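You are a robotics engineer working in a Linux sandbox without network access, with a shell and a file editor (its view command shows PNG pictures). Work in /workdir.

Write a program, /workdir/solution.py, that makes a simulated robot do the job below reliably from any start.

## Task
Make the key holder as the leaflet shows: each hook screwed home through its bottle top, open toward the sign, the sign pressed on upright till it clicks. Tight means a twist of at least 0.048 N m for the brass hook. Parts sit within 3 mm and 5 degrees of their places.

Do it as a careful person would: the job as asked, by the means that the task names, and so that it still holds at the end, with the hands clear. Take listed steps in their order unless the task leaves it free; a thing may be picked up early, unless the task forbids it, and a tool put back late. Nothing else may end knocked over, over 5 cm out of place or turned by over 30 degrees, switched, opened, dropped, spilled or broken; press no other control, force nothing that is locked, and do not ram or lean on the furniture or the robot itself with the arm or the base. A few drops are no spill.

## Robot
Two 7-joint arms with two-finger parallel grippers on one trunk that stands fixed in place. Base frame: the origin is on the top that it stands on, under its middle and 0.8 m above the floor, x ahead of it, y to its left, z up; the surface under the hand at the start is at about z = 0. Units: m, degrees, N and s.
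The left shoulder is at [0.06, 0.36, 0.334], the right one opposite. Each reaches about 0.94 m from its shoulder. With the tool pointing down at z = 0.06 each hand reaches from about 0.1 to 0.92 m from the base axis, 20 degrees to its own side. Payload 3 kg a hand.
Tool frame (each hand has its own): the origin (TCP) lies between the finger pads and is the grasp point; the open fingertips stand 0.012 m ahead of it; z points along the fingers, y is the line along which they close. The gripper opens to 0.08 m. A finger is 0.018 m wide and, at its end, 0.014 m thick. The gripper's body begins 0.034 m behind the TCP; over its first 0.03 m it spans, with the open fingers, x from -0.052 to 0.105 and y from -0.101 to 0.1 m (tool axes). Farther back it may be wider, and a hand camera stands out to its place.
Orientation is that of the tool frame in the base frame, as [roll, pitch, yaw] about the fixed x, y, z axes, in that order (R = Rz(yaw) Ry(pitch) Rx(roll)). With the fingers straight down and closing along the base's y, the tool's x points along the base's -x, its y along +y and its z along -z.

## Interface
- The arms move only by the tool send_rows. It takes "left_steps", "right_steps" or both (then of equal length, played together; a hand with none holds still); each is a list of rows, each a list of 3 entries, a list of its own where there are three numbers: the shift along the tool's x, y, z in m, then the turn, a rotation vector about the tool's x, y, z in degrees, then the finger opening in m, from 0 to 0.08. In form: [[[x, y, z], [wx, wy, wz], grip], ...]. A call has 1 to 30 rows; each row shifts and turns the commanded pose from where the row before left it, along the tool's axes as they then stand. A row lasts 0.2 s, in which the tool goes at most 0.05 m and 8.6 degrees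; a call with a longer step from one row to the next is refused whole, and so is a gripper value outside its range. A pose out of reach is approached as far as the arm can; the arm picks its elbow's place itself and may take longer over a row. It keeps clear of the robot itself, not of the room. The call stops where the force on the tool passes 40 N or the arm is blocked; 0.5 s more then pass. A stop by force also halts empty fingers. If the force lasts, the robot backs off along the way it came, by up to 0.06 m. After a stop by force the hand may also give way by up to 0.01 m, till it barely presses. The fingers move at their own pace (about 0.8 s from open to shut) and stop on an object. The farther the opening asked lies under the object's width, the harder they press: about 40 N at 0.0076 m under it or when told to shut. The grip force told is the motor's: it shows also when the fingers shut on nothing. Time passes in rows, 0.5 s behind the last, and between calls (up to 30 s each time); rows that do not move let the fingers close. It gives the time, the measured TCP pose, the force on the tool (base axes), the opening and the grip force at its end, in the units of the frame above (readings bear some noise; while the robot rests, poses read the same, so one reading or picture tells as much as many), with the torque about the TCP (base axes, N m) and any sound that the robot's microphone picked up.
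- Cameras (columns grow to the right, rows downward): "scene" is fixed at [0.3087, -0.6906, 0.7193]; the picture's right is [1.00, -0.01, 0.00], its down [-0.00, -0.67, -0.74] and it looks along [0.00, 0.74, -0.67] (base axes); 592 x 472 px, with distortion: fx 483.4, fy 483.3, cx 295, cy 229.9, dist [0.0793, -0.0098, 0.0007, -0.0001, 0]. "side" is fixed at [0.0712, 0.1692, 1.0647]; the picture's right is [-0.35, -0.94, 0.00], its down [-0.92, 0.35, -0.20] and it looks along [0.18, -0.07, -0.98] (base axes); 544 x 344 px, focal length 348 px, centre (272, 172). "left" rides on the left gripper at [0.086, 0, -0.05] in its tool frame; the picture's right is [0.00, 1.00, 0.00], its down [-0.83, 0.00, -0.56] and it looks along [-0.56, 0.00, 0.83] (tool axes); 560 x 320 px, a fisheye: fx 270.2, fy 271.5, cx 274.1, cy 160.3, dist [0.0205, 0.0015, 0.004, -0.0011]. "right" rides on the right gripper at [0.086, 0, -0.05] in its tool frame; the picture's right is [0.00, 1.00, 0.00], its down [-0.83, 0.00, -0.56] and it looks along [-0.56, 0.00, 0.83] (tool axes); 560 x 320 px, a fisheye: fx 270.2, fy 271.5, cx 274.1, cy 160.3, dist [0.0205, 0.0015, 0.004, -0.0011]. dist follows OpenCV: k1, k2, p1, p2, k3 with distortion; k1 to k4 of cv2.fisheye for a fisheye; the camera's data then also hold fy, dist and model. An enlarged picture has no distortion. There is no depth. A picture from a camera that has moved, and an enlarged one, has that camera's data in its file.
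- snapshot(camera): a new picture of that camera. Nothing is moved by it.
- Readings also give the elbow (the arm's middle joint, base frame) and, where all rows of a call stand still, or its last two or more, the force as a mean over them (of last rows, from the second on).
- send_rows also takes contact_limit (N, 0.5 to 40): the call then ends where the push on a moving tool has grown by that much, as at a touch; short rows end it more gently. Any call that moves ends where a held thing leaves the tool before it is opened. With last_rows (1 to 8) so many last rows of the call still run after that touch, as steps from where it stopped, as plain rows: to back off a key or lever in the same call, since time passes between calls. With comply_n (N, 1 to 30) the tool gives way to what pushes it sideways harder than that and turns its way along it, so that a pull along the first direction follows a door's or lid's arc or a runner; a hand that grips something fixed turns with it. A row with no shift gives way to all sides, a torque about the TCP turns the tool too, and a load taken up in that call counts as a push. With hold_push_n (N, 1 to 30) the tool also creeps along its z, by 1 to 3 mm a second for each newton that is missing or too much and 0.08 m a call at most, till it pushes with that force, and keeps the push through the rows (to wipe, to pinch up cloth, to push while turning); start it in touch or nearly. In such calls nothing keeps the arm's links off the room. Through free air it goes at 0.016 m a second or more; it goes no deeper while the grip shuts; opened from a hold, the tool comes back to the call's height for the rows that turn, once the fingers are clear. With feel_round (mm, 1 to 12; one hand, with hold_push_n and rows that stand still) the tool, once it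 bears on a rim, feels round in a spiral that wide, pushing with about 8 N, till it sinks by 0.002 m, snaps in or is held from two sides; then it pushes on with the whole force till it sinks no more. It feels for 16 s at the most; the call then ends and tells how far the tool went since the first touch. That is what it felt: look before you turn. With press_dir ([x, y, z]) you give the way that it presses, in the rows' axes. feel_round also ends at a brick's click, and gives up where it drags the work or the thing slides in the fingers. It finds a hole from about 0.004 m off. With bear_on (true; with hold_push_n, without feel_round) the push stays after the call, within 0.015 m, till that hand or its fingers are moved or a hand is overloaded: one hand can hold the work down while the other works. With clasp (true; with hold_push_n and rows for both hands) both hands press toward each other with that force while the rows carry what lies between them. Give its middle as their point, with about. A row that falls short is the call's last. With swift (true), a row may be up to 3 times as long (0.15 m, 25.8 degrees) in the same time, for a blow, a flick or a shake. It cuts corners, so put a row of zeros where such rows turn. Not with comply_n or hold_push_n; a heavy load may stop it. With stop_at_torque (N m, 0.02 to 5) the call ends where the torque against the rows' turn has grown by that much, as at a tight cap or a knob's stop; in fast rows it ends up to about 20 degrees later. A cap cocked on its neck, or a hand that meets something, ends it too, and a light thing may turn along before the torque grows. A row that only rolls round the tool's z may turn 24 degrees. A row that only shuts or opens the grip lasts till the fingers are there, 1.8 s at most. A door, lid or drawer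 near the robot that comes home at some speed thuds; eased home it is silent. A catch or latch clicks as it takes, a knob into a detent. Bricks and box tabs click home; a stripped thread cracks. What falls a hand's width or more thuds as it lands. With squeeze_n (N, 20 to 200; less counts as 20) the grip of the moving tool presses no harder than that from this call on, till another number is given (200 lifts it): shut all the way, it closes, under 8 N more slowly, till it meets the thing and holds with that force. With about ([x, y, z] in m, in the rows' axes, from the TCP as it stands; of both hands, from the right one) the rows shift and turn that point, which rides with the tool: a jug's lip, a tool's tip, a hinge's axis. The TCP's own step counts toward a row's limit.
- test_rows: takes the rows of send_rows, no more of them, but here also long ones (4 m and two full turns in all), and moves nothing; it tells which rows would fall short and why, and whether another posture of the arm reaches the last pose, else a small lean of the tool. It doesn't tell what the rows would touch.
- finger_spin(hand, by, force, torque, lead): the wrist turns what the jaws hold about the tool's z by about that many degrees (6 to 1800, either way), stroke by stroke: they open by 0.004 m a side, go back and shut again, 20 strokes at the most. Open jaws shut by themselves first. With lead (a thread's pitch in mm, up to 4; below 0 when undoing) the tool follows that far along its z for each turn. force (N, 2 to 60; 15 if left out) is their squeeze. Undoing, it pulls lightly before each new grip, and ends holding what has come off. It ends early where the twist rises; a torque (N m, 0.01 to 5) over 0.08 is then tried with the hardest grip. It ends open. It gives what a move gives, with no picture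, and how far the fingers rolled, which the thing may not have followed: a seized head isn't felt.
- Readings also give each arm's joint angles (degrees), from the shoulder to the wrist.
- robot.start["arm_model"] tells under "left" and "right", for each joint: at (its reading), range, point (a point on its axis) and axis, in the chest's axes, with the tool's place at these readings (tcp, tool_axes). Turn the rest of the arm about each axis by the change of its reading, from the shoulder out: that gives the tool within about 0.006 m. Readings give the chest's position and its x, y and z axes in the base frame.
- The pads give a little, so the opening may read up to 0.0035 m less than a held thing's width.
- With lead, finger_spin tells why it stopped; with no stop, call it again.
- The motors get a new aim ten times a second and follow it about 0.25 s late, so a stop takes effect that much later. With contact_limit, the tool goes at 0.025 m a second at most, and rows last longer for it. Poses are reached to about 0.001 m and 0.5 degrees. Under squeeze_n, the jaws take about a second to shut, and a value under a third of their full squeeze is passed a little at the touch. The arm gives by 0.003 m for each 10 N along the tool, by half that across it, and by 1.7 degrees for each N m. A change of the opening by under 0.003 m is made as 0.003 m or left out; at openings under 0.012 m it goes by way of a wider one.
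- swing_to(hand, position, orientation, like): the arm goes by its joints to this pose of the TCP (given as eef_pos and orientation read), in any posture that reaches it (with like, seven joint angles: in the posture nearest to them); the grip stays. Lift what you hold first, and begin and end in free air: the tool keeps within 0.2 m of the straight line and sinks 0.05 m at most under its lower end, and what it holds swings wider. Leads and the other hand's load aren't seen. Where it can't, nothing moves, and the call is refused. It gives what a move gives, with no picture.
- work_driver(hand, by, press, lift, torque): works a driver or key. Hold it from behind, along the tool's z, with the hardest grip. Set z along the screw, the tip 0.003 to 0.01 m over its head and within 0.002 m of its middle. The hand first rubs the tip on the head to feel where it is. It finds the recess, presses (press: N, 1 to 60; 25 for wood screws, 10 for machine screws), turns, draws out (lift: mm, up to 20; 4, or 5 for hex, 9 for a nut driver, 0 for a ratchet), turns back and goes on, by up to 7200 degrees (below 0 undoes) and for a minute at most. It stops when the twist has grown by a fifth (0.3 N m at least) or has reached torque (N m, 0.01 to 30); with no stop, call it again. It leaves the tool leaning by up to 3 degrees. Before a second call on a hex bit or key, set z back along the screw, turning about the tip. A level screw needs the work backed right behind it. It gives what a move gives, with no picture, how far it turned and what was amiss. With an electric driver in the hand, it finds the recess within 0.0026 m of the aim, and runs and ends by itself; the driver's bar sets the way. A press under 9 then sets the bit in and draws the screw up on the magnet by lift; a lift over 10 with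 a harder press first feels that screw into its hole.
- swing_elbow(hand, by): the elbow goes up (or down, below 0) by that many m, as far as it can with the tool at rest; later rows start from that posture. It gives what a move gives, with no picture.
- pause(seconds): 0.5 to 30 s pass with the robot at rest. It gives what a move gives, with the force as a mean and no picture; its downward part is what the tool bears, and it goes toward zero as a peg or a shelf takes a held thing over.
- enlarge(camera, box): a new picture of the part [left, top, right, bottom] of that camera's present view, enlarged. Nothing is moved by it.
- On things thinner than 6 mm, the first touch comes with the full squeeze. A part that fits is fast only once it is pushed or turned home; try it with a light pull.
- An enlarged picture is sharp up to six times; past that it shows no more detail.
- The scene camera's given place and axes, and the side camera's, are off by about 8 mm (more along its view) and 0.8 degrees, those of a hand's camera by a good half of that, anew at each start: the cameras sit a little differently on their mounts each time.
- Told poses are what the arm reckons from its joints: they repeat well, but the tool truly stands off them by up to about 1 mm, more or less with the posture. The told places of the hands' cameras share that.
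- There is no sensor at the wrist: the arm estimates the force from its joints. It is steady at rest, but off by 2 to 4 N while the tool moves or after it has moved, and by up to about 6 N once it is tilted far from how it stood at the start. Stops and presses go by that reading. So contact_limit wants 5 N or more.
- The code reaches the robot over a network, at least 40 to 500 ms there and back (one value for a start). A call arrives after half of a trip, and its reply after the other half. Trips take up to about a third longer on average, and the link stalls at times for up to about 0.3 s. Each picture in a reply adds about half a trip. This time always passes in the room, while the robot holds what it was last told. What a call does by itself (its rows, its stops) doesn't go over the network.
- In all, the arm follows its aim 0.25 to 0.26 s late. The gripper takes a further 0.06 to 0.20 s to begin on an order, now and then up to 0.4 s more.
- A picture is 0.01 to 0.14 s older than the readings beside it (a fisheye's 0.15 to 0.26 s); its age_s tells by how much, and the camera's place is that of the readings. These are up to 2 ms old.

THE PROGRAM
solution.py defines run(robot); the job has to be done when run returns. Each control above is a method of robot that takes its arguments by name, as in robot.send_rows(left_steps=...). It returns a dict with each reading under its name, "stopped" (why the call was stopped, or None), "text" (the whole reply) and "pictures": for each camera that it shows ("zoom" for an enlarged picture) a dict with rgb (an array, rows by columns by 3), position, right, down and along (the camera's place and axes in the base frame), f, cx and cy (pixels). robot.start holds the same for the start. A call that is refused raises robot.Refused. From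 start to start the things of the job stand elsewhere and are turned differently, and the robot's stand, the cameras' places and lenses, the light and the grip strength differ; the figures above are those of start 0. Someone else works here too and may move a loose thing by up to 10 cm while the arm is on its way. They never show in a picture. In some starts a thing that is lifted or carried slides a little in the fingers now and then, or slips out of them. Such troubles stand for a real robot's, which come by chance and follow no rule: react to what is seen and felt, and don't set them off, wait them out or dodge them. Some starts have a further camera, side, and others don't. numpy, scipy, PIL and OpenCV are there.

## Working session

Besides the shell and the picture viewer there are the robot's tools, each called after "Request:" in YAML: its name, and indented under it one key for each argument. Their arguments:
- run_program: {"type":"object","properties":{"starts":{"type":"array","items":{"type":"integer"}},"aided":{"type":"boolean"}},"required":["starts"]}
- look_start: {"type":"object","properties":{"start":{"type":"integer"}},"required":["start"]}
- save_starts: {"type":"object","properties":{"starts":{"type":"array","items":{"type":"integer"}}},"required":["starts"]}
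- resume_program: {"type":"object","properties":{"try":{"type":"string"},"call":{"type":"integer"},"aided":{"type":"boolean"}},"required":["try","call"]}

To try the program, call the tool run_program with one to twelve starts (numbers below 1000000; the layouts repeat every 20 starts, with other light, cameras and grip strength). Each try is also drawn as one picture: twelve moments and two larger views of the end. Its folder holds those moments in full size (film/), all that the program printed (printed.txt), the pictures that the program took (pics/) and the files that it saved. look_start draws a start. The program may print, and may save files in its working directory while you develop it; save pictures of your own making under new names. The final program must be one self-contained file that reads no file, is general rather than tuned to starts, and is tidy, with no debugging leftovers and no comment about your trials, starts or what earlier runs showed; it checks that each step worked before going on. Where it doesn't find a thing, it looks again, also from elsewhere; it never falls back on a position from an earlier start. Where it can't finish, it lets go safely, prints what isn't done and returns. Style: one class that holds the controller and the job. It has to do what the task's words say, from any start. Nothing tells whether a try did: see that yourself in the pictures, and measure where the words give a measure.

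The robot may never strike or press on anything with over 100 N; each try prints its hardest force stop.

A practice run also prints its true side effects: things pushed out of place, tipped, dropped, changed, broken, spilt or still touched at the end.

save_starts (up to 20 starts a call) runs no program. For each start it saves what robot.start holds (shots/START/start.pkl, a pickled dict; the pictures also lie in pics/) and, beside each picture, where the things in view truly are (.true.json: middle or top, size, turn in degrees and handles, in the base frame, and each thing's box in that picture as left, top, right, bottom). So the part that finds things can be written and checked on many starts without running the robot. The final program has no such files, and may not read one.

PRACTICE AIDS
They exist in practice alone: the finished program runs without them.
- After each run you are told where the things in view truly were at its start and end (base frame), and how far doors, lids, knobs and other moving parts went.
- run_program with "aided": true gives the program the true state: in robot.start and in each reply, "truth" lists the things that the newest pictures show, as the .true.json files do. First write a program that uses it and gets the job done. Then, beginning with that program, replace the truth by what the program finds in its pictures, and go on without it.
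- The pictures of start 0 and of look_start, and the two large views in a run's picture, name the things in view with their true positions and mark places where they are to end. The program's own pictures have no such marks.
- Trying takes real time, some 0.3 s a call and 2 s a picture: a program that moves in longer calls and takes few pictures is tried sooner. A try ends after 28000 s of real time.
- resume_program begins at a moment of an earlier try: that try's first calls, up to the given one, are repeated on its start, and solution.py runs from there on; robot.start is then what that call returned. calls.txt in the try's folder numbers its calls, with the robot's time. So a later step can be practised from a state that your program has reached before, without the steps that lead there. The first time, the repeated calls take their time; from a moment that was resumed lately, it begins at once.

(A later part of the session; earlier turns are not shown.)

```bash
cd /workdir; cut -c1-220 runs/054_start154/log.txt; sed -n '/def hand_over/,$p' src/f_hook.py | tail -22
```

```text
[242] == drop red 0.2
[247]  #1 hook  (([ 0.8, -1. ,  0.3]), ([ 0.4,  0.8, -0. ]), 'tip', ([423.9, 160.3,  10.7]), 'yaw 0.1') share 0.30 ([0.425, 0.16, 0.061], -90.0, 0)
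[253]     r 5 C at [424.2 160.3 105.6] off [-1.   0.7  0.1] F [-1.4, 1.2, -0.2] w 0.02 Tz 0.09 hd 0.2 
[254]    shut w 0.0032
[254]  took red hook right tool tilt 0 hd 0 tcp in hook [-1.  1. -2.] rel 0 w 0.0032
[258] truth [([0.365, 0.108, 0.032], 93, -28.0)]
[258] == fix_hook red hook call 183
[261]  #2 hook  None share 0.03 ([0.425, 0.085, 0.061], -90.0, 0)
[264]  #3 hook  None share 0.11 ([0.425, 0.085, 0.061], -90.0, 0)
[268]  #4 hook  None share 0.18 ([0.425, 0.085, 0.061], -90.0, 0)
[275]  #[5] trace [362.7 115.1  16.7] tilt 90 score 0.77 ([0.365, 0.108, 0.032], 93) 
[282]  #[6, 7] trace [365.  108.3  30.1] tilt 92 score 0.92 ([0.365, 0.108, 0.032], 93) ('moved', ([ 4., 11., -3.]), ([ 3., -2.,  3.]))
[308]     r 5 C at [381.2 106.8  34.2] off [-0.2 -0.5 -0.2] F [-1.2, 1.4, 0.0] w 0.0195 Tz -0.04 hd -8.3 
[309]    shut w 0.0035
[309]  took red hook right tool tilt 25 hd -8 tcp in hook [ -1.   4. -63.] rel 78 w 0.0035
[312] == -> False
[312] == park call 205
[312]  -- put_away
[316]   refused 2 of 52 ['l [ 0.33  -0.006  0.351] t9 [  0.4  203.66]', 'l [ 0.282 -0.034  0.395] t9 [  0.43 239.94]'] 
[321]   refused 1 of 52 ['l [ 0.339 -0.01   0.415] t7 [  0.5  203.71]'] 
[324]  #[8, 9] trace [378.6 -35.3 227.7] tilt 46 score 0.67 ([0.378, -0.035, 0.227], 46) ('moved', ([ 2.,  2., -0.]), ([ 0.,  2., -2.]))
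[334]     l 5 C at [377.8  -3.1 259.2] off [ 0.7 -0.1  0.2] F [-2.6, -1.3, -0.3] w 0.0198 Tz 0.19 hd 169.2 
[335]    shut w 0.0032
[335]  took red hook left tool tilt 46 hd 170 tcp in hook [-1. -0. -2.] rel 0 w 0.0032
[347]  #10 hook held (([-1.4, -0.2, -0.9]), ([-0.9,  0.6,  0.1]), 'tip', ([422.5, 125.5,  41.8]), 'yaw 0.2') share 0.57 ([0.425, 0.126, 0.093], -90.0, 1)
[347]   in hand: was [ 0.3 -0.2 95. ] now [-1.5  1.5 95. ] loop [-0.1  0.1 -1.8]
[347]   rack hole [-0.1 -0.5]
[355]     l 15 C at [425.2 160.5 106.2] off [0.8 0.4 5.8] F [-1.4, -1.9, 1.5] w 0.0032 Tz 0.08 hd 0.3 STOP 15 (left
[363] == -> True
[363] == drop orange 0.9
[369]  #11 hook  (([ 0.5, -1.4,  0.4]), ([0.5, 0.8, 0. ]), 'tip', ([423.7,  84.9,  10.8]), 'yaw 0.2') share 0.22 ([0.425, 0.085, 0.061], -90.0, 0)
[374]     r 5 C at [424.6  84.1 105.6] off [-0.4  0.   0. ] F [-0.7, 1.7, 0.0] w 0.0205 Tz 0.13 hd -0.1 
[376]    shut w 0.0032
[376]  took orange hook right tool tilt 0 hd 0 tcp in hook [-0. -0. -2.] rel 0 w 0.0032
[380] truth [([0.154, -0.033, 0.007], 85, 0.0)]
[380] == fix_hook orange hook call 244
[382]  #12 hook  None share 0.05 ([0.425, 0.01, 0.061], -90.0, 0)
[385]  #13 hook  None share 0.09 ([0.425, 0.01, 0.061], -90.0, 0)
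[390]  #14 hook  None share 0.14 ([0.425, 0.01, 0.061], -90.0, 0)
[396]  #[15] trace [152.  -33.2   6.7] tilt 79 score 0.89 ([0.154, -0.033, 0.007], 85) 
[406]  #[16, 17] trace [152.6 -32.6   6.1] tilt 85 score 0.90 ([0.154, -0.033, 0.007], 85) ('moved', ([ 2., -6.,  0.]), ([6., 2., 2.]))
[424]     r 5 C at [142.4 -42.4  14.9] off [-0.   0.6  0.4] F [-0.7, 1.6, 0.7] w 0.0198 Tz 0.1 hd -134.3 
[425]    shut w 0.0037
[425]  took orange hook right tool tilt 15 hd -134 tcp in hook [  0.  10. -60.] rel 70 w 0.0037
[427] == -> False
[427] == park call 266
[427]  -- put_away
[438]  #[18, 19] trace [379.7 -33.7 228. ] tilt 45 score 0.72 ([0.379, -0.034, 0.227], 45) ('moved', ([3., 1., 1.]), ([ 0.,  3., -2.]))
[438]   refused 0 of 0 [] FAILED
[438] TROUBLE RuntimeError("the other hand can't take the orange hook")
[438]  -- put_away
[453]  #[20, 21] trace [378.1 -34.2 226.2] tilt 46 score 0.74 ([0.377, -0.034, 0.226], 46) ('moved', ([4., 0., 0.]), ([ 0.,  3., -1.]))
[453]   refused 0 of 0 [] FAILED
[453] TROUBLE RuntimeError("the other hand can't take the orange hook")
[453]  -- let_down
[467]     r 13 C at [313.6 279.7  30.9] off [0.8 0.3 0.1] F [0.0, 1.2, 1.2] w 0.0035 Tz -0.01 hd -149.8 
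[476] == -> True
[476] == fix_hook orange hook call 290
[480]  #[22] trace [324.8 288.1  12.1] tilt 95 score 0.50 ([0.326, 0.288, 0.013], 92) 
[483]  #[23] trace [324.8 288.    7.3] tilt 74 score 0.57 ([0.326, 0.288, 0.013], 92) 
[496]  #[24, 25] trace [325.8 288.9  11.7] tilt 93 score 0.85 ([0.326, 0.288, 0.013], 92) ('moved', ([  1., -11.,  -0.]), ([19.,  0.,  8.]))
[519]     r 5 C at [290.3 265.6  21.3] off [0.2 0.2 1.2] F [-1.3, 0.1, 2.9] w 0.0195 Tz 0.22 hd -146.3 
[520]    shut w 0.0019
[520]  took orange hook right tool tilt 0 hd -147 tcp in hook [ -0.   7. -90.] rel 87 w 0.0019
[522] == -> False
[522] == park call 308
[522]  -- put_away
[526]   refused 2 of 112 ['l [ 0.466 -0.084  0.395] t9 [ 0.61 18.05]', 'l [ 0.399 -0.045  0.362] t7 [ 0.47 20.11]'] 
[532]   refused 33 of 112 ['l [ 0.522 -0.034  0.362] t25 [ 0.64 44.12]', 'l [0.381 0.056 0.331] t25 [  0.34 130.53]'] 
[538]  #[26, 27] trace [380.4 -33.3 228.7] tilt 41 score 0.83 ([0.381, -0.034, 0.228], 44) ('moved', ([1., 4., 1.]), ([-4.,  0., -1.]))
[546]     l 5 C at [380.5  -3.1 262.5] off [-0.4  0.5 -0.1] F [-2.6, -0.4, -1.2] w 0.0198 Tz 0.19 hd -169.5 
[547]    shut w 0.0034
[547]  took orange hook left tool tilt 41 hd -170 tcp in hook [ 0. -1. -2.] rel 0 w 0.0034
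[560]  #28 hook held (([-1.4, -0.7, -0.7]), ([ 1. ,  0.8, -0.3]), 'tip', ([421.7,  54. ,  41.6]), 'yaw -0.0') share 0.55 ([0.423, 0.052, 0.092], -90.0, 1)
[560]   in hand: was [ 0.2 -0.9 95.2] now [-2.2 -1.9 95.2] loop [-1.3  0.1 -1.6]
[560]   rack hole [ 0.3 -0.2]
[568]     l 15 C at [427.   84.4 106.5] off [ 0.8 -1.1  5.9] F [-2.3, -1.5, 2.6] w 0.0034 Tz 0.14 hd 0.1 STOP 15 (left
[576] == -> True
[576] == drop blue 0.45
[582]  #29 hook  (([ 0.8, -0.1, -0.7]), ([-0.1, -0. , -0.1]), 'tip', ([ 426. , -139.7,    9.7]), 'yaw 0.0') share 0.28 ([0.425, -0.14, 0.061], -90.0, 0)
[587]     l 5 C at [ 425.5 -140.3  104.1] off [-0.4 -0.7 -0.4] F [-0.4, 2.3, 1.6] w 0.0203 Tz 0.1 hd -179.6 
[588]    shut w 0.003
[588]  took blue hook left tool tilt 0 hd -180 tcp in hook [-1. -1. -2.] rel 0 w 0.003
[592] truth [([0.344, -0.112, 0.029], 90, -22.0)]
[592] == fix_hook blue hook call 379
[595]  #30 hook  None share 0.09 ([0.425, -0.065, 0.061], -90.0, 0)
[597]  #31 hook  None share 0.13 ([0.425, -0.065, 0.061], -90.0, 0)
[601]  #32 hook  None share 0.09 ([0.425, -0.065, 0.061], -90.0, 0)
[606]  #[33] trace [ 340.9 -115.4   20. ] tilt 86 score 0.69 ([0.344, -0.112, 0.029], 90) 
[613]  #[34, 35] trace [ 344.2 -111.5   26.5] tilt 87 score 0.92 ([0.344, -0.112, 0.029], 90) ('moved', ([ 3., -6., -0.]), ([-1., -2., -1.]))
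[637]     l 5 C at [ 379.2 -134.4   29.4] off [-0.7 -0.4 -0.3] F [-3.2, 0.8, 2.0] w 0.0195 Tz -0.13 hd -9.3 
[638]    shut w 0.0021
[638]  took blue hook left tool tilt 25 hd -9 tcp in hook [ -2.  -5. -88.] rel 80 w 0.0021
[640] == -> False
[640] == park call 401
[640]  -- put_away
[644]   refused 1 of 83 ['r [0.364 0.025 0.362] t23 [  0.38 337.08]'] 
[651]   refused 37 of 83 ['r [ 0.379 -0.055  0.33 ] t25 [  0.34 229.3 ]', 'r [0.289 0.034 0.33 ] t25 [  0.37 117.61]'] 
[658]  #[36, 37] trace [383.1  34.3 234.7] tilt 33 score 0.76 ([0.383, 0.037, 0.235], 38) ('moved', ([ -6., -16.,   4.]), ([12., -2.,  1.]))
[658]   refused 2 of 2 ['r [0.385 0.01  0.272] t33 [  0.35 321.23]', 'r [0.385 0.01  0.272] t33 [  0.35 141.23]'] FAILED
[658] TROUBLE RuntimeError("the other hand can't take the blue hook")
[658]  -- put_away
[672]   refused 5 of 83 ['r [0.321 0.034 0.411] t39 [  0.39 302.48]', 'r [0.386 0.034 0.421] t23 [  0.57 124.01]'] 
[676]  #[38, 39] trace [384.9  37.5 234.4] tilt 37 score 0.84 ([0.384, 0.037, 0.235], 38) ('moved', ([ -6., -15.,   2.]), ([ 8., -1., -2.]))
[686]     r 5 C at [386.1   9.6 270.3] off [ 0.3 -0.8 -0. ] F [-0.9, -0.5, -0.7] w 0.0203 Tz 0.03 hd -0.5 
[687]    shut w 0.003
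[687]  took blue hook right tool tilt 37 hd -1 tcp in hook [-0.  1. -2.] rel 0 w 0.003
[700]  #40 hook held (([-0.4,  1.7,  1. ]), ([-0.5, -1.9,  0.4]), 'tip', ([ 427.7, -106.8,   43.9]), 'yaw 0.7') share 0.72 ([0.425, -0.107, 0.094], -90.0, 2)
[700]   in hand: was [-0.1 -1.4 95.3] now [-3.6 -0.4 95.3] loop [-0.6  1.1 -1.5]
[700]   rack hole [ 1.  -0.3]
[707]     r 15 C at [ 426.5 -140.4  105.2] off [1.  0.5 4.5] F [-0.5, 1.8, 1.6] w 0.003 Tz 0.01 hd -179.8 STOP 15 (right
[713] == -> True
[713] == park call 481
[713] == -> True
                    @ self.pose(turn=roll * UP))
            tool = hook @ np.linalg.inv(in_hand)
            if tool[2, 2] < -0.3 and tool[1, 2] * SIDE[taker] > 0.2 and self.room(tool, points, obstacles) > 0.016:
                taking = min(self.strain(taker, self.hook_grip(hook, turn)) for turn in (0, 180))
                cost = self.strain(giver, tool) + taking + (abs(aside) + abs(tilt - 45) + self.tilt_of(tool) / 2) / 60
                ways.append((cost, giver, [tool]))
        way = self.first_in_reach(ways)
        if way is None:
            raise RuntimeError(f"the hand can't hold out the {name}")
        self.travel(way[2][0])
        self.parts[name] = self.aim[giver] @ in_hand
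        self.switch_to(taker)
        if not self.trace_closely(name, self.parts[name], [taker], 0.5):
            raise RuntimeError(f"the {name} doesn't show in the other hand")
        way = self.first_in_reach([way for way in self.loop_grasps(name) if way[1] == taker])
        if way is None:
            raise RuntimeError(f"the other hand can't take the {name}")
        self.travel(way[2][0], HOOK_GAP)
        self.take_hook(name, way[2][2])
        self.switch_to(giver)
        self.let_go(self.parts[name])
```

```bash
cd /workdir && python3 dev/tools.py && cmp solution.py tmp/solution_054_clean.py && echo same
```

```text
same
```

Request:
run_program:
  starts: [160,161,162,163,164,165,166,167,169,173,175,177]

```text
start 160: the program ran to its end; ended at 1048 s after 484 calls; force stops 0; side effects: none; picture: runs/055_start160/film.png
truly, at the start (base frame, m): drilled red top middle [0.417, 0.331, 0.015], turned 70.0 degrees; drilled orange top middle [0.335, 0.367, 0.012], turned -54.0 degrees; drilled yellow top middle [0.199, 0.3, 0.015], turned -75.0 degrees; drilled green top middle [0.202, 0.217, 0.015], turned 52.0 degrees; drilled blue top middle [0.329, 0.286, 0.015], turned 120.0 degrees; brass hook middle [0.425, 0.16, 0.061], turned -90.0 degrees; brass hook middle [0.425, 0.085, 0.061], turned -90.0 degrees; brass hook middle [0.425, 0.01, 0.061], turned -90.0 degrees; brass hook middle [0.425, -0.065, 0.061], turned -90.0 degrees; brass hook middle [0.425, -0.14, 0.061], turned -90.0 degrees; white sign middle [0.27, -0.3, 0.016], turned -152.0 degrees; key holder leaflet middle [0.661, 0.158, 0.133], turned -78.0 degrees; wooden hanger middle [0.668, 0.649, 0.006], turned -88.0 degrees; silver top board middle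 [0.36, 0.645, 0.024], turned -89.0 degrees; orange spray button middle [0.77, -0.47, 0.19], slid to -0.0 (shut 0.0, open 0.003); key holder board middle [0.33, 0.01, 0.017], turned -90.0 degrees
truly, at the end (base frame, m): drilled red top middle [0.275, 0.159, 0.029], turned 69.0 degrees; drilled orange top middle [0.275, 0.084, 0.029], turned -147.0 degrees; drilled yellow top middle [0.274, 0.009, 0.029], turned -91.0 degrees; drilled green top middle [0.274, -0.066, 0.029], turned 36.0 degrees; drilled blue top middle [0.273, -0.14, 0.029], turned 105.0 degrees; brass hook middle [0.274, 0.159, 0.063], turned -91.0 degrees; brass hook middle [0.274, 0.084, 0.063], turned -90.0 degrees; brass hook middle [0.274, 0.009, 0.063], turned -90.0 degrees; brass hook middle [0.274, -0.066, 0.063], turned -91.0 degrees; brass hook middle [0.274, -0.141, 0.063], turned -91.0 degrees; white sign middle [0.328, 0.009, 0.034], turned -90.0 degrees; bit holder middle [0.57, -0.551, 0.189], turned to 0.0 degrees (shut 0.0, open 360.0); direction switch middle [0.483, -0.509, 0.16], slid to 0.0 (shut 0.0, open 0.008); cordless screwdriver middle [0.488, -0.507, 0.13], turned -28.0 degrees; screwdriver trigger middle [0.498, -0.512, 0.14], slid to -0.0 (shut 0.0, open 0.008); silver top board middle [0.36, 0.645, 0.024], turned -89.0 degrees
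truly, parts that move: orange spray button slides from 0 (shut) to 3 (open) mm: -0 at the start, -0 to -0 on the way, -0 at the end; bit holder turns from 0 (shut) to 360 (open) degrees: 0 at the start, 0 to 0 on the way, 0 at the end; screwdriver trigger slides from 0 (shut) to 8 (open) mm: -0 at the start, -0 to -0 on the way, -0 at the end; direction switch slides from 0 (shut) to 8 (open) mm: 0 at the start, 0 to 0 on the way, 0 at the end
The key holder is made.

start 161: the program ran to its end; ended at 1064 s after 468 calls; force stops 0; side effects: none; picture: runs/055_start161/film.png
truly, at the start (base frame, m): drilled red top middle [0.279, 0.387, 0.015], turned 156.0 degrees; drilled orange top middle [0.384, 0.416, 0.012], turned -129.0 degrees; drilled yellow top middle [0.469, 0.394, 0.015], turned -92.0 degrees; drilled green top middle [0.422, 0.319, 0.015], turned 160.0 degrees; drilled blue top middle [0.189, 0.126, 0.015], turned -178.0 degrees; brass hook middle [0.425, 0.21, 0.061], turned -90.0 degrees; brass hook middle [0.425, 0.135, 0.061], turned -90.0 degrees; brass hook middle [0.425, 0.06, 0.061], turned -90.0 degrees; brass hook middle [0.425, -0.015, 0.061], turned -90.0 degrees; brass hook middle [0.425, -0.09, 0.061], turned -90.0 degrees; white sign middle [0.372, -0.236, 0.016], turned -81.0 degrees; key holder leaflet middle [0.655, 0.186, 0.133], turned -82.0 degrees; key holder board middle [0.33, 0.06, 0.017], turned -90.0 degrees; silver top board middle [0.36, 0.695, 0.024], turned -88.0 degrees; orange spray button middle [0.77, -0.42, 0.19], slid to -0.0 (shut 0.0, open 0.003); teal plaque middle [0.295, 0.06, 0.022], turned -90.0 degrees
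truly, at the end (base frame, m): drilled red top middle [0.272, 0.209, 0.029], turned 155.0 degrees; drilled orange top middle [0.272, 0.134, 0.029], turned 162.0 degrees; drilled yellow top middle [0.272, 0.059, 0.029], turned -153.0 degrees; drilled green top middle [0.272, -0.016, 0.029], turned 100.0 degrees; drilled blue top middle [0.272, -0.091, 0.029], turned 168.0 degrees; brass hook middle [0.272, 0.209, 0.063], turned -90.0 degrees; brass hook middle [0.272, 0.134, 0.063], turned -90.0 degrees; brass hook middle [0.272, 0.059, 0.063], turned -90.0 degrees; brass hook middle [0.272, -0.016, 0.063], turned -90.0 degrees; brass hook middle [0.272, -0.091, 0.063], turned -90.0 degrees; white sign middle [0.326, 0.059, 0.034], turned -90.0 degrees; bit holder middle [0.57, -0.501, 0.189], turned to 0.0 degrees (shut 0.0, open 360.0); direction switch middle [0.483, -0.459, 0.16], slid to 0.0 (shut 0.0, open 0.008); cordless screwdriver middle [0.488, -0.457, 0.13], turned -28.0 degrees; screwdriver trigger middle [0.498, -0.462, 0.14], slid to -0.0 (shut 0.0, open 0.008); sponge middle [0.475, -0.65, 0.016]
truly, parts that move: orange spray button slides from 0 (shut) to 3 (open) mm: -0 at the start, -0 to -0 on the way, -0 at the end; direction switch slides from 0 (shut) to 8 (open) mm: 0 at the start, 0 to 0 on the way, 0 at the end; screwdriver trigger slides from 0 (shut) to 8 (open) mm: -0 at the start, -0 to -0 on the way, -0 at the end; bit holder turns from 0 (shut) to 360 (open) degrees: 0 at the start, 0 to 0 on the way, 0 at the end
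The key holder is made.

start 162: the program ran to its end; ended at 1192 s after 537 calls; force stops 0; side effects: none; picture: runs/055_start162/film.png
truly, at the start (base frame, m): drilled red top middle [0.402, 0.191, 0.015], turned 16.0 degrees; drilled orange top middle [0.394, 0.267, 0.012], turned -159.0 degrees; drilled yellow top middle [0.423, 0.137, 0.015], turned -144.0 degrees; drilled green top middle [0.218, 0.183, 0.015], turned -127.0 degrees; drilled blue top middle [0.203, 0.266, 0.012], turned 41.0 degrees; brass hook middle [0.425, 0.06, 0.061], turned -90.0 degrees; brass hook middle [0.425, -0.015, 0.061], turned -90.0 degrees; brass hook middle [0.425, -0.09, 0.061], turned -90.0 degrees; brass hook middle [0.425, -0.165, 0.061], turned -90.0 degrees; brass hook middle [0.425, -0.24, 0.061], turned -90.0 degrees; white sign middle [0.366, -0.368, 0.016], turned -56.0 degrees; key holder leaflet middle [0.705, -0.025, 0.133], turned -96.0 degrees; orange spray button middle [0.77, -0.57, 0.19], slid to -0.0 (shut 0.0, open 0.003); wooden hanger middle [0.668, 0.549, 0.006], turned -88.0 degrees; silver top board middle [0.36, 0.545, 0.024], turned -88.0 degrees; cordless screwdriver middle [0.488, -0.607, 0.13], turned -28.0 degrees
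truly, at the end (base frame, m): drilled red top middle [0.273, 0.059, 0.029], turned 16.0 degrees; drilled orange top middle [0.273, -0.016, 0.029], turned 129.0 degrees; drilled yellow top middle [0.272, -0.09, 0.029], turned -143.0 degrees; drilled green top middle [0.272, -0.166, 0.029], turned 173.0 degrees; drilled blue top middle [0.271, -0.24, 0.029], turned -11.0 degrees; brass hook middle [0.273, 0.059, 0.063], turned -90.0 degrees; brass hook middle [0.273, -0.016, 0.063], turned -90.0 degrees; brass hook middle [0.273, -0.091, 0.063], turned -90.0 degrees; brass hook middle [0.272, -0.166, 0.063], turned -91.0 degrees; brass hook middle [0.272, -0.241, 0.063], turned -91.0 degrees; white sign middle [0.326, -0.091, 0.034], turned -90.0 degrees; cordless screwdriver middle [0.488, -0.607, 0.13], turned -28.0 degrees; bit holder middle [0.57, -0.651, 0.189], turned to 0.0 degrees (shut 0.0, open 360.0); battery pack middle [0.487, -0.607, 0.03], turned -28.0 degrees; silver top board middle [0.36, 0.545, 0.024], turned -88.0 degrees; orange spray button middle [0.77, -0.57, 0.19], slid to -0.0 (shut 0.0, open 0.003)
truly, parts that move: orange spray button slides from 0 (shut) to 3 (open) mm: -0 at the start, -0 to -0 on the way, -0 at the end; direction switch slides from 0 (shut) to 8 (open) mm: 0 at the start, 0 to 0 on the way, 0 at the end; screwdriver trigger slides from 0 (shut) to 8 (open) mm: -0 at the start, -0 to -0 on the way, -0 at the end; bit holder turns from 0 (shut) to 360 (open) degrees: 0 at the start, 0 to 0 on the way, 0 at the end
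The key holder is made.

start 163: the program ran to its end; ended at 1103 s after 501 calls; force stops 0; side effects: none; picture: runs/055_start163/film.png
truly, at the start (base frame, m): drilled red top middle [0.302, 0.266, 0.012], turned -35.0 degrees; drilled orange top middle [0.187, -0.034, 0.015], turned -23.0 degrees; drilled yellow top middle [0.201, 0.029, 0.015], turned 44.0 degrees; drilled green top middle [0.37, 0.142, 0.015], turned 95.0 degrees; drilled blue top middle [0.179, 0.213, 0.012], turned 37.0 degrees; brass hook middle [0.425, 0.06, 0.061], turned -90.0 degrees; brass hook middle [0.425, -0.015, 0.061], turned -90.0 degrees; brass hook middle [0.425, -0.09, 0.061], turned -90.0 degrees; brass hook middle [0.425, -0.165, 0.061], turned -90.0 degrees; brass hook middle [0.425, -0.24, 0.061], turned -90.0 degrees; white sign middle [0.398, -0.364, 0.016], turned -125.0 degrees; key holder leaflet middle [0.648, 0.057, 0.133], turned -94.0 degrees; key holder board middle [0.33, -0.09, 0.017], turned -90.0 degrees; teal plaque middle [0.295, -0.09, 0.022], turned -90.0 degrees; cordless screwdriver middle [0.488, -0.607, 0.13], turned -28.0 degrees; screwdriver trigger middle [0.498, -0.612, 0.14], slid to -0.0 (shut 0.0, open 0.008)
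truly, at the end (base frame, m): drilled red top middle [0.273, 0.059, 0.029], turned -152.0 degrees; drilled orange top middle [0.273, -0.016, 0.029], turned -37.0 degrees; drilled yellow top middle [0.273, -0.091, 0.029], turned 34.0 degrees; drilled green top middle [0.273, -0.166, 0.029], turned 64.0 degrees; drilled blue top middle [0.272, -0.24, 0.029], turned 4.0 degrees; brass hook middle [0.273, 0.059, 0.063], turned -90.0 degrees; brass hook middle [0.273, -0.016, 0.063], turned -90.0 degrees; brass hook middle [0.273, -0.091, 0.063], turned -90.0 degrees; brass hook middle [0.273, -0.166, 0.063], turned -90.0 degrees; brass hook middle [0.272, -0.241, 0.063], turned -90.0 degrees; white sign middle [0.327, -0.091, 0.034], turned -90.0 degrees; cordless screwdriver middle [0.488, -0.607, 0.13], turned -28.0 degrees; bit holder middle [0.57, -0.651, 0.189], turned to 0.0 degrees (shut 0.0, open 360.0); screwdriver trigger middle [0.498, -0.612, 0.14], slid to -0.0 (shut 0.0, open 0.008); battery pack middle [0.487, -0.607, 0.03], turned -28.0 degrees; silver top board middle [0.36, 0.545, 0.024], turned -89.0 degrees
truly, parts that move: screwdriver trigger slides from 0 (shut) to 8 (open) mm: -0 at the start, -0 to -0 on the way, -0 at the end; bit holder turns from 0 (shut) to 360 (open) degrees: 0 at the start, 0 to 0 on the way, 0 at the end; direction switch slides from 0 (shut) to 8 (open) mm: 0 at the start, 0 to 0 on the way, 0 at the end
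The key holder is made.

start 164: the program ran to its end; ended at 1020 s after 460 calls; force stops 0; side effects: none; picture: runs/055_start164/film.png
truly, at the start (base frame, m): drilled red top middle [0.189, 0.205, 0.015], turned -31.0 degrees; drilled orange top middle [0.303, 0.287, 0.015], turned 45.0 degrees; drilled yellow top middle [0.418, 0.327, 0.006], turned 47.0 degrees; drilled green top middle [0.383, 0.166, 0.015], turned 121.0 degrees; drilled blue top middle [0.195, 0.059, 0.015], turned -173.0 degrees; brass hook middle [0.425, 0.11, 0.061], turned -90.0 degrees; brass hook middle [0.425, 0.035, 0.061], turned -90.0 degrees; brass hook middle [0.425, -0.04, 0.061], turned -90.0 degrees; brass hook middle [0.425, -0.115, 0.061], turned -90.0 degrees; brass hook middle [0.425, -0.19, 0.061], turned -90.0 degrees; white sign middle [0.272, -0.292, 0.016], turned -19.0 degrees; key holder leaflet middle [0.655, 0.133, 0.133], turned -101.0 degrees; cordless screwdriver middle [0.488, -0.557, 0.13], turned -28.0 degrees; direction switch middle [0.483, -0.559, 0.16], slid to 0.0 (shut 0.0, open 0.008); screwdriver trigger middle [0.498, -0.562, 0.14], slid to -0.0 (shut 0.0, open 0.008); key holder board middle [0.33, -0.04, 0.017], turned -90.0 degrees
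truly, at the end (base frame, m): drilled red top middle [0.274, 0.11, 0.029], turned -47.0 degrees; drilled orange top middle [0.275, 0.035, 0.029], turned 30.0 degrees; drilled yellow top middle [0.275, -0.04, 0.029], turned -1.0 degrees; drilled green top middle [0.274, -0.115, 0.029], turned 90.0 degrees; drilled blue top middle [0.273, -0.19, 0.029], turned -173.0 degrees; brass hook middle [0.274, 0.11, 0.063], turned -90.0 degrees; brass hook middle [0.274, 0.035, 0.063], turned -89.0 degrees; brass hook middle [0.274, -0.04, 0.063], turned -90.0 degrees; brass hook middle [0.274, -0.115, 0.063], turned -90.0 degrees; brass hook middle [0.274, -0.19, 0.063], turned -90.0 degrees; white sign middle [0.328, -0.04, 0.034], turned -90.0 degrees; direction switch middle [0.483, -0.559, 0.16], slid to 0.0 (shut 0.0, open 0.008); cordless screwdriver middle [0.488, -0.557, 0.13], turned -28.0 degrees; bit holder middle [0.57, -0.601, 0.189], turned to 0.0 degrees (shut 0.0, open 360.0); screwdriver trigger middle [0.498, -0.562, 0.14], slid to -0.0 (shut 0.0, open 0.008); battery pack middle [0.487, -0.557, 0.03], turned -28.0 degrees
truly, parts that move: direction switch slides from 0 (shut) to 8 (open) mm: 0 at the start, 0 to 0 on the way, 0 at the end; screwdriver trigger slides from 0 (shut) to 8 (open) mm: -0 at the start, -0 to -0 on the way, -0 at the end; bit holder turns from 0 (shut) to 360 (open) degrees: 0 at the start, 0 to 0 on the way, 0 at the end
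The key holder is made.

start 165: the program ran to its end; ended at 1049 s after 485 calls; force stops 0; side effects: none; picture: runs/055_start165/film.png
truly, at the start (base frame, m): drilled red top middle [0.393, 0.346, 0.015], turned -170.0 degrees; drilled orange top middle [0.213, 0.315, 0.015], turned -127.0 degrees; drilled yellow top middle [0.254, 0.247, 0.015], turned -104.0 degrees; drilled green top middle [0.18, 0.108, 0.013], turned 39.0 degrees; drilled blue top middle [0.28, 0.366, 0.013], turned 168.0 degrees; brass hook middle [0.425, 0.16, 0.061], turned -90.0 degrees; brass hook middle [0.425, 0.085, 0.061], turned -90.0 degrees; brass hook middle [0.425, 0.01, 0.061], turned -90.0 degrees; brass hook middle [0.425, -0.065, 0.061], turned -90.0 degrees; brass hook middle [0.425, -0.14, 0.061], turned -90.0 degrees; white sign middle [0.359, -0.29, 0.016], turned -79.0 degrees; key holder leaflet middle [0.688, 0.127, 0.133], turned -90.0 degrees; orange spray button middle [0.77, -0.47, 0.19], slid to -0.0 (shut 0.0, open 0.003); wooden hanger middle [0.668, 0.649, 0.006], turned -88.0 degrees; silver top board middle [0.36, 0.645, 0.024], turned -88.0 degrees; orange spray paint can middle [0.77, -0.47, 0.09], turned -90.0 degrees
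truly, at the end (base frame, m): drilled red top middle [0.275, 0.16, 0.029], turned -170.0 degrees; drilled orange top middle [0.274, 0.084, 0.029], turned -142.0 degrees; drilled yellow top middle [0.274, 0.009, 0.029], turned -129.0 degrees; drilled green top middle [0.273, -0.065, 0.029], turned 3.0 degrees; drilled blue top middle [0.272, -0.14, 0.029], turned 62.0 degrees; brass hook middle [0.274, 0.16, 0.063], turned -90.0 degrees; brass hook middle [0.274, 0.085, 0.063], turned -90.0 degrees; brass hook middle [0.273, 0.01, 0.063], turned -90.0 degrees; brass hook middle [0.273, -0.065, 0.063], turned -90.0 degrees; brass hook middle [0.272, -0.14, 0.063], turned -90.0 degrees; white sign middle [0.327, 0.009, 0.034], turned -90.0 degrees; bit holder middle [0.57, -0.551, 0.189], turned to 0.0 degrees (shut 0.0, open 360.0); direction switch middle [0.483, -0.509, 0.16], slid to 0.0 (shut 0.0, open 0.008); cordless screwdriver middle [0.488, -0.507, 0.13], turned -28.0 degrees; screwdriver trigger middle [0.498, -0.512, 0.14], slid to -0.0 (shut 0.0, open 0.008); silver top board middle [0.36, 0.645, 0.024], turned -88.0 degrees
truly, parts that move: orange spray button slides from 0 (shut) to 3 (open) mm: -0 at the start, -0 to -0 on the way, -0 at the end; bit holder turns from 0 (shut) to 360 (open) degrees: 0 at the start, 0 to 0 on the way, 0 at the end; screwdriver trigger slides from 0 (shut) to 8 (open) mm: -0 at the start, -0 to -0 on the way, -0 at the end; direction switch slides from 0 (shut) to 8 (open) mm: 0 at the start, 0 to 0 on the way, 0 at the end
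The key holder is made.

start 166: the program ran to its end; ended at 1058 s after 468 calls; force stops 0; side effects: none; picture: runs/055_start166/film.png
truly, at the start (base frame, m): drilled red top middle [0.343, 0.305, 0.015], turned 125.0 degrees; drilled orange top middle [0.434, 0.308, 0.015], turned -129.0 degrees; drilled yellow top middle [0.258, 0.287, 0.015], turned 102.0 degrees; drilled green top middle [0.199, 0.013, 0.015], turned 171.0 degrees; drilled blue top middle [0.208, 0.235, 0.015], turned -81.0 degrees; brass hook middle [0.425, 0.11, 0.061], turned -90.0 degrees; brass hook middle [0.425, 0.035, 0.061], turned -90.0 degrees; brass hook middle [0.425, -0.04, 0.061], turned -90.0 degrees; brass hook middle [0.425, -0.115, 0.061], turned -90.0 degrees; brass hook middle [0.425, -0.19, 0.061], turned -90.0 degrees; white sign middle [0.265, -0.307, 0.016], turned -56.0 degrees; key holder leaflet middle [0.64, 0.099, 0.133], turned -87.0 degrees; key holder board middle [0.33, -0.04, 0.017], turned -90.0 degrees; teal plaque middle [0.295, -0.04, 0.022], turned -90.0 degrees; silver top board middle [0.36, 0.595, 0.024], turned -88.0 degrees
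truly, at the end (base frame, m): drilled red top middle [0.274, 0.111, 0.029], turned 124.0 degrees; drilled orange top middle [0.274, 0.036, 0.029], turned -130.0 degrees; drilled yellow top middle [0.273, -0.039, 0.029], turned 87.0 degrees; drilled green top middle [0.272, -0.114, 0.029], turned 144.0 degrees; drilled blue top middle [0.272, -0.189, 0.029], turned -65.0 degrees; brass hook middle [0.274, 0.111, 0.063], turned -90.0 degrees; brass hook middle [0.274, 0.036, 0.063], turned -90.0 degrees; brass hook middle [0.273, -0.039, 0.063], turned -90.0 degrees; brass hook middle [0.273, -0.114, 0.063], turned -90.0 degrees; brass hook middle [0.272, -0.189, 0.063], turned -90.0 degrees; white sign middle [0.327, -0.04, 0.034], turned -90.0 degrees; direction switch middle [0.483, -0.559, 0.16], slid to 0.0 (shut 0.0, open 0.008); cordless screwdriver middle [0.488, -0.557, 0.13], turned -28.0 degrees; bit holder middle [0.57, -0.601, 0.189], turned to 0.0 degrees (shut 0.0, open 360.0); silver top board middle [0.36, 0.595, 0.024], turned -88.0 degrees; battery pack middle [0.487, -0.557, 0.03], turned -28.0 degrees
truly, parts that move: direction switch slides from 0 (shut) to 8 (open) mm: 0 at the start, 0 to 0 on the way, 0 at the end; bit holder turns from 0 (shut) to 360 (open) degrees: 0 at the start, 0 to 0 on the way, 0 at the end; screwdriver trigger slides from 0 (shut) to 8 (open) mm: -0 at the start, -0 to -0 on the way, -0 at the end; orange spray button slides from 0 (shut) to 3 (open) mm: -0 at the start, -0 to -0 on the way, -0 at the end
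The key holder is made.

start 167: the program ran to its end; ended at 1109 s after 520 calls; force stops 0; side effects: none; picture: runs/055_start167/film.png
truly, at the start (base frame, m): drilled red top middle [0.445, 0.331, 0.015], turned -14.0 degrees; drilled orange top middle [0.291, 0.257, 0.015], turned 12.0 degrees; drilled yellow top middle [0.229, 0.307, 0.015], turned -85.0 degrees; drilled green top middle [0.268, 0.366, 0.012], turned -137.0 degrees; drilled blue top middle [0.365, 0.347, 0.015], turned -79.0 degrees; brass hook middle [0.425, 0.16, 0.061], turned -90.0 degrees; brass hook middle [0.425, 0.085, 0.061], turned -90.0 degrees; brass hook middle [0.425, 0.01, 0.061], turned -90.0 degrees; brass hook middle [0.425, -0.065, 0.061], turned -90.0 degrees; brass hook middle [0.425, -0.14, 0.061], turned -90.0 degrees; white sign middle [0.33, -0.32, 0.016], turned 66.0 degrees; key holder leaflet middle [0.688, 0.108, 0.133], turned -101.0 degrees; key holder board middle [0.33, 0.01, 0.017], turned -90.0 degrees; teal plaque middle [0.295, 0.01, 0.022], turned -90.0 degrees
truly, at the end (base frame, m): drilled red top middle [0.273, 0.159, 0.029], turned -61.0 degrees; drilled orange top middle [0.273, 0.084, 0.029], turned 11.0 degrees; drilled yellow top middle [0.273, 0.009, 0.029], turned -100.0 degrees; drilled green top middle [0.273, -0.066, 0.029], turned 93.0 degrees; drilled blue top middle [0.273, -0.141, 0.029], turned -141.0 degrees; brass hook middle [0.273, 0.159, 0.063], turned -90.0 degrees; brass hook middle [0.273, 0.084, 0.063], turned -90.0 degrees; brass hook middle [0.273, 0.009, 0.063], turned -90.0 degrees; brass hook middle [0.273, -0.066, 0.063], turned -90.0 degrees; brass hook middle [0.273, -0.141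, 0.063], turned -89.0 degrees; white sign middle [0.327, 0.009, 0.034], turned -90.0 degrees; bit holder middle [0.57, -0.551, 0.189], turned to 0.0 degrees (shut 0.0, open 360.0); direction switch middle [0.483, -0.509, 0.16], slid to 0.0 (shut 0.0, open 0.008); cordless screwdriver middle [0.488, -0.507, 0.13], turned -28.0 degrees; silver top board middle [0.36, 0.645, 0.024], turned -88.0 degrees; battery pack middle [0.487, -0.507, 0.03], turned -28.0 degrees
truly, parts that move: bit holder turns from 0 (shut) to 360 (open) degrees: 0 at the start, 0 to 0 on the way, 0 at the end; direction switch slides from 0 (shut) to 8 (open) mm: 0 at the start, 0 to 0 on the way, 0 at the end; screwdriver trigger slides from 0 (shut) to 8 (open) mm: -0 at the start, -0 to -0 on the way, -0 at the end
The key holder is made.

start 169: the program ran to its end; ended at 1177 s after 501 calls; force stops 0; side effects: none; picture: runs/055_start169/film.png
truly, at the start (base frame, m): drilled red top middle [0.181, 0.079, 0.013], turned 89.0 degrees; drilled orange top middle [0.428, 0.184, 0.015], turned -92.0 degrees; drilled yellow top middle [0.353, 0.182, 0.015], turned -164.0 degrees; drilled green top middle [0.296, 0.151, 0.015], turned -7.0 degrees; drilled blue top middle [0.438, 0.251, 0.015], turned 107.0 degrees; brass hook middle [0.425, 0.06, 0.061], turned -90.0 degrees; brass hook middle [0.425, -0.015, 0.061], turned -90.0 degrees; brass hook middle [0.425, -0.09, 0.061], turned -90.0 degrees; brass hook middle [0.425, -0.165, 0.061], turned -90.0 degrees; brass hook middle [0.425, -0.24, 0.061], turned -90.0 degrees; white sign middle [0.374, -0.39, 0.016], turned -100.0 degrees; cordless screwdriver middle [0.488, -0.607, 0.13], turned -28.0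 degrees; direction switch middle [0.483, -0.609, 0.16], slid to 0.0 (shut 0.0, open 0.008); screwdriver trigger middle [0.498, -0.612, 0.14], slid to -0.0 (shut 0.0, open 0.008); bit holder middle [0.57, -0.651, 0.189], turned to 0.0 degrees (shut 0.0, open 360.0); orange spray button middle [0.77, -0.57, 0.19], slid to -0.0 (shut 0.0, open 0.003)
truly, at the end (base frame, m): drilled red top middle [0.275, 0.061, 0.029], turned 73.0 degrees; drilled orange top middle [0.273, -0.015, 0.029], turned -103.0 degrees; drilled yellow top middle [0.273, -0.089, 0.029], turned 177.0 degrees; drilled green top middle [0.272, -0.164, 0.029], turned -38.0 degrees; drilled blue top middle [0.272, -0.24, 0.029], turned 47.0 degrees; brass hook middle [0.274, 0.06, 0.063], turned -91.0 degrees; brass hook middle [0.274, -0.015, 0.063], turned -90.0 degrees; brass hook middle [0.273, -0.09, 0.063], turned -90.0 degrees; brass hook middle [0.273, -0.165, 0.063], turned -90.0 degrees; brass hook middle [0.272, -0.24, 0.063], turned -90.0 degrees; white sign middle [0.327, -0.09, 0.034], turned -90.0 degrees; cordless screwdriver middle [0.488, -0.607, 0.13], turned -28.0 degrees; bit holder middle [0.57, -0.651, 0.189], turned to 0.0 degrees (shut 0.0, open 360.0); screwdriver trigger middle [0.498, -0.612, 0.14], slid to -0.0 (shut 0.0, open 0.008); battery pack middle [0.487, -0.607, 0.03], turned -28.0 degrees; silver top board middle [0.36, 0.545, 0.024], turned -88.0 degrees
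truly, parts that move: direction switch slides from 0 (shut) to 8 (open) mm: 0 at the start, 0 to 0 on the way, 0 at the end; screwdriver trigger slides from 0 (shut) to 8 (open) mm: -0 at the start, -0 to -0 on the way, -0 at the end; bit holder turns from 0 (shut) to 360 (open) degrees: 0 at the start, 0 to 0 on the way, 0 at the end; orange spray button slides from 0 (shut) to 3 (open) mm: -0 at the start, -0 to -0 on the way, -0 at the end
A step went wrong: the sign left the fingers
The key holder is made.

start 173: the program ran to its end; ended at 1148 s after 521 calls; force stops 0; side effects: none; picture: runs/055_start173/film.png
truly, at the start (base frame, m): drilled red top middle [0.357, 0.252, 0.015], turned 108.0 degrees; drilled orange top middle [0.178, 0.084, 0.012], turned -140.0 degrees; drilled yellow top middle [0.403, 0.364, 0.014], turned -172.0 degrees; drilled green top middle [0.413, 0.221, 0.015], turned 169.0 degrees; drilled blue top middle [0.255, 0.318, 0.015], turned 41.0 degrees; brass hook middle [0.425, 0.16, 0.061], turned -90.0 degrees; brass hook middle [0.425, 0.085, 0.061], turned -90.0 degrees; brass hook middle [0.425, 0.01, 0.061], turned -90.0 degrees; brass hook middle [0.425, -0.065, 0.061], turned -90.0 degrees; brass hook middle [0.425, -0.14, 0.061], turned -90.0 degrees; white sign middle [0.383, -0.29, 0.016], turned -90.0 degrees; key holder leaflet middle [0.671, 0.141, 0.133], turned -84.0 degrees; key holder board middle [0.33, 0.01, 0.017], turned -90.0 degrees; teal plaque middle [0.295, 0.01, 0.022], turned -90.0 degrees; silver top board middle [0.36, 0.645, 0.024], turned -88.0 degrees; wooden hanger middle [0.668, 0.649, 0.006], turned -88.0 degrees
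truly, at the end (base frame, m): drilled red top middle [0.273, 0.159, 0.029], turned 108.0 degrees; drilled orange top middle [0.274, 0.084, 0.029], turned -146.0 degrees; drilled yellow top middle [0.274, 0.009, 0.029], turned 101.0 degrees; drilled green top middle [0.273, -0.066, 0.029], turned 127.0 degrees; drilled blue top middle [0.272, -0.141, 0.029], turned 6.0 degrees; brass hook middle [0.273, 0.159, 0.063], turned -90.0 degrees; brass hook middle [0.273, 0.084, 0.063], turned -90.0 degrees; brass hook middle [0.273, 0.009, 0.063], turned -90.0 degrees; brass hook middle [0.273, -0.066, 0.063], turned -90.0 degrees; brass hook middle [0.273, -0.141, 0.063], turned -90.0 degrees; white sign middle [0.327, 0.009, 0.034], turned -90.0 degrees; bit holder middle [0.57, -0.551, 0.189], turned to 0.0 degrees (shut 0.0, open 360.0); direction switch middle [0.483, -0.509, 0.16], slid to 0.0 (shut 0.0, open 0.008); cordless screwdriver middle [0.488, -0.507, 0.13], turned -28.0 degrees; screwdriver trigger middle [0.498, -0.512, 0.14], slid to -0.0 (shut 0.0, open 0.008); silver top board middle [0.36, 0.645, 0.024], turned -88.0 degrees
truly, parts that move: orange spray button slides from 0 (shut) to 3 (open) mm: -0 at the start, -0 to -0 on the way, -0 at the end; screwdriver trigger slides from 0 (shut) to 8 (open) mm: -0 at the start, -0 to -0 on the way, -0 at the end; direction switch slides from 0 (shut) to 8 (open) mm: 0 at the start, 0 to 0 on the way, 0 at the end; bit holder turns from 0 (shut) to 360 (open) degrees: 0 at the start, 0 to 0 on the way, 0 at the end
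A step went wrong: a pose was out of reach
The key holder is made.

start 175: the program ran to its end; ended at 1223 s after 525 calls; force stops 0; side effects: none; picture: runs/055_start175/film.png
truly, at the start (base frame, m): drilled red top middle [0.428, 0.294, 0.015], turned 165.0 degrees; drilled orange top middle [0.414, 0.365, 0.013], turned -7.0 degrees; drilled yellow top middle [0.379, 0.27, 0.015], turned -105.0 degrees; drilled green top middle [0.196, 0.304, 0.015], turned -136.0 degrees; drilled blue top middle [0.18, 0.202, 0.013], turned 73.0 degrees; brass hook middle [0.425, 0.16, 0.061], turned -90.0 degrees; brass hook middle [0.425, 0.085, 0.061], turned -90.0 degrees; brass hook middle [0.425, 0.01, 0.061], turned -90.0 degrees; brass hook middle [0.425, -0.065, 0.061], turned -90.0 degrees; brass hook middle [0.425, -0.14, 0.061], turned -90.0 degrees; white sign middle [0.278, -0.307, 0.016], turned 65.0 degrees; key holder leaflet middle [0.709, 0.097, 0.133], turned -95.0 degrees; orange spray button middle [0.77, -0.47, 0.19], slid to -0.0 (shut 0.0, open 0.003); wooden hanger middle [0.668, 0.649, 0.006], turned -88.0 degrees; silver top board middle [0.36, 0.645, 0.024], turned -89.0 degrees; cordless screwdriver middle [0.488, -0.507, 0.13], turned -28.0 degrees
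truly, at the end (base frame, m): drilled red top middle [0.274, 0.161, 0.029], turned 165.0 degrees; drilled orange top middle [0.274, 0.085, 0.029], turned -83.0 degrees; drilled yellow top middle [0.274, 0.011, 0.029], turned -150.0 degrees; drilled green top middle [0.273, -0.064, 0.029], turned -149.0 degrees; drilled blue top middle [0.273, -0.139, 0.029], turned 72.0 degrees; brass hook middle [0.274, 0.16, 0.063], turned -90.0 degrees; brass hook middle [0.274, 0.085, 0.063], turned -90.0 degrees; brass hook middle [0.274, 0.01, 0.063], turned -90.0 degrees; brass hook middle [0.273, -0.065, 0.063], turned -90.0 degrees; brass hook middle [0.273, -0.14, 0.063], turned -90.0 degrees; white sign middle [0.327, 0.01, 0.034], turned -90.0 degrees; bit holder middle [0.57, -0.551, 0.189], turned to 0.0 degrees (shut 0.0, open 360.0); direction switch middle [0.483, -0.509, 0.16], slid to 0.0 (shut 0.0, open 0.008); cordless screwdriver middle [0.488, -0.507, 0.13], turned -28.0 degrees; silver top board middle [0.36, 0.645, 0.024], turned -89.0 degrees; battery pack middle [0.487, -0.507, 0.03], turned -28.0 degrees
truly, parts that move: orange spray button slides from 0 (shut) to 3 (open) mm: -0 at the start, -0 to -0 on the way, -0 at the end; screwdriver trigger slides from 0 (shut) to 8 (open) mm: -0 at the start, -0 to -0 on the way, -0 at the end; direction switch slides from 0 (shut) to 8 (open) mm: 0 at the start, 0 to 0 on the way, 0 at the end; bit holder turns from 0 (shut) to 360 (open) degrees: 0 at the start, 0 to 0 on the way, 0 at the end
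The key holder is made.

start 177: the program ran to its end; ended at 1229 s after 587 calls; force stops 0; side effects: none; picture: runs/055_start177/film.png
truly, at the start (base frame, m): drilled red top middle [0.331, 0.234, 0.015], turned -12.0 degrees; drilled orange top middle [0.266, 0.174, 0.015], turned 178.0 degrees; drilled yellow top middle [0.201, -0.02, 0.015], turned -109.0 degrees; drilled green top middle [0.18, 0.041, 0.013], turned -106.0 degrees; drilled blue top middle [0.188, 0.21, 0.015], turned 165.0 degrees; brass hook middle [0.425, 0.06, 0.061], turned -90.0 degrees; brass hook middle [0.425, -0.015, 0.061], turned -90.0 degrees; brass hook middle [0.425, -0.09, 0.061], turned -90.0 degrees; brass hook middle [0.425, -0.165, 0.061], turned -90.0 degrees; brass hook middle [0.425, -0.24, 0.061], turned -90.0 degrees; white sign middle [0.41, -0.348, 0.016], turned -112.0 degrees; key holder leaflet middle [0.71, -0.001, 0.133], turned -96.0 degrees; cordless screwdriver middle [0.488, -0.607, 0.13], turned -28.0 degrees; screwdriver trigger middle [0.498, -0.612, 0.14], slid to -0.0 (shut 0.0, open 0.008); key holder board middle [0.33, -0.09, 0.017], turned -90.0 degrees; orange spray button middle [0.77, -0.57, 0.19], slid to -0.0 (shut 0.0, open 0.003)
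truly, at the end (base frame, m): drilled red top middle [0.275, 0.061, 0.029], turned -12.0 degrees; drilled orange top middle [0.275, -0.014, 0.029], turned 167.0 degrees; drilled yellow top middle [0.275, -0.089, 0.029], turned -127.0 degrees; drilled green top middle [0.275, -0.164, 0.029], turned -151.0 degrees; drilled blue top middle [0.274, -0.239, 0.029], turned 126.0 degrees; brass hook middle [0.274, 0.061, 0.063], turned -90.0 degrees; brass hook middle [0.274, -0.014, 0.063], turned -90.0 degrees; brass hook middle [0.274, -0.089, 0.063], turned -90.0 degrees; brass hook middle [0.274, -0.164, 0.063], turned -90.0 degrees; brass hook middle [0.274, -0.239, 0.063], turned -90.0 degrees; white sign middle [0.328, -0.089, 0.034], turned -90.0 degrees; direction switch middle [0.483, -0.609, 0.16], slid to 0.0 (shut 0.0, open 0.008); cordless screwdriver middle [0.488, -0.607, 0.13], turned -28.0 degrees; bit holder middle [0.57, -0.651, 0.189], turned to 0.0 degrees (shut 0.0, open 360.0); screwdriver trigger middle [0.498, -0.612, 0.14], slid to -0.0 (shut 0.0, open 0.008); battery pack middle [0.487, -0.607, 0.03], turned -28.0 degrees
truly, parts that move: screwdriver trigger slides from 0 (shut) to 8 (open) mm: -0 at the start, -0 to -0 on the way, -0 at the end; orange spray button slides from 0 (shut) to 3 (open) mm: -0 at the start, -0 to -0 on the way, -0 at the end; direction switch slides from 0 (shut) to 8 (open) mm: 0 at the start, 0 to 0 on the way, 0 at the end; bit holder turns from 0 (shut) to 360 (open) degrees: 0 at the start, 0 to 0 on the way, 0 at the end
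A step went wrong: the blue top doesn't show in its seat
The key holder is made.
```

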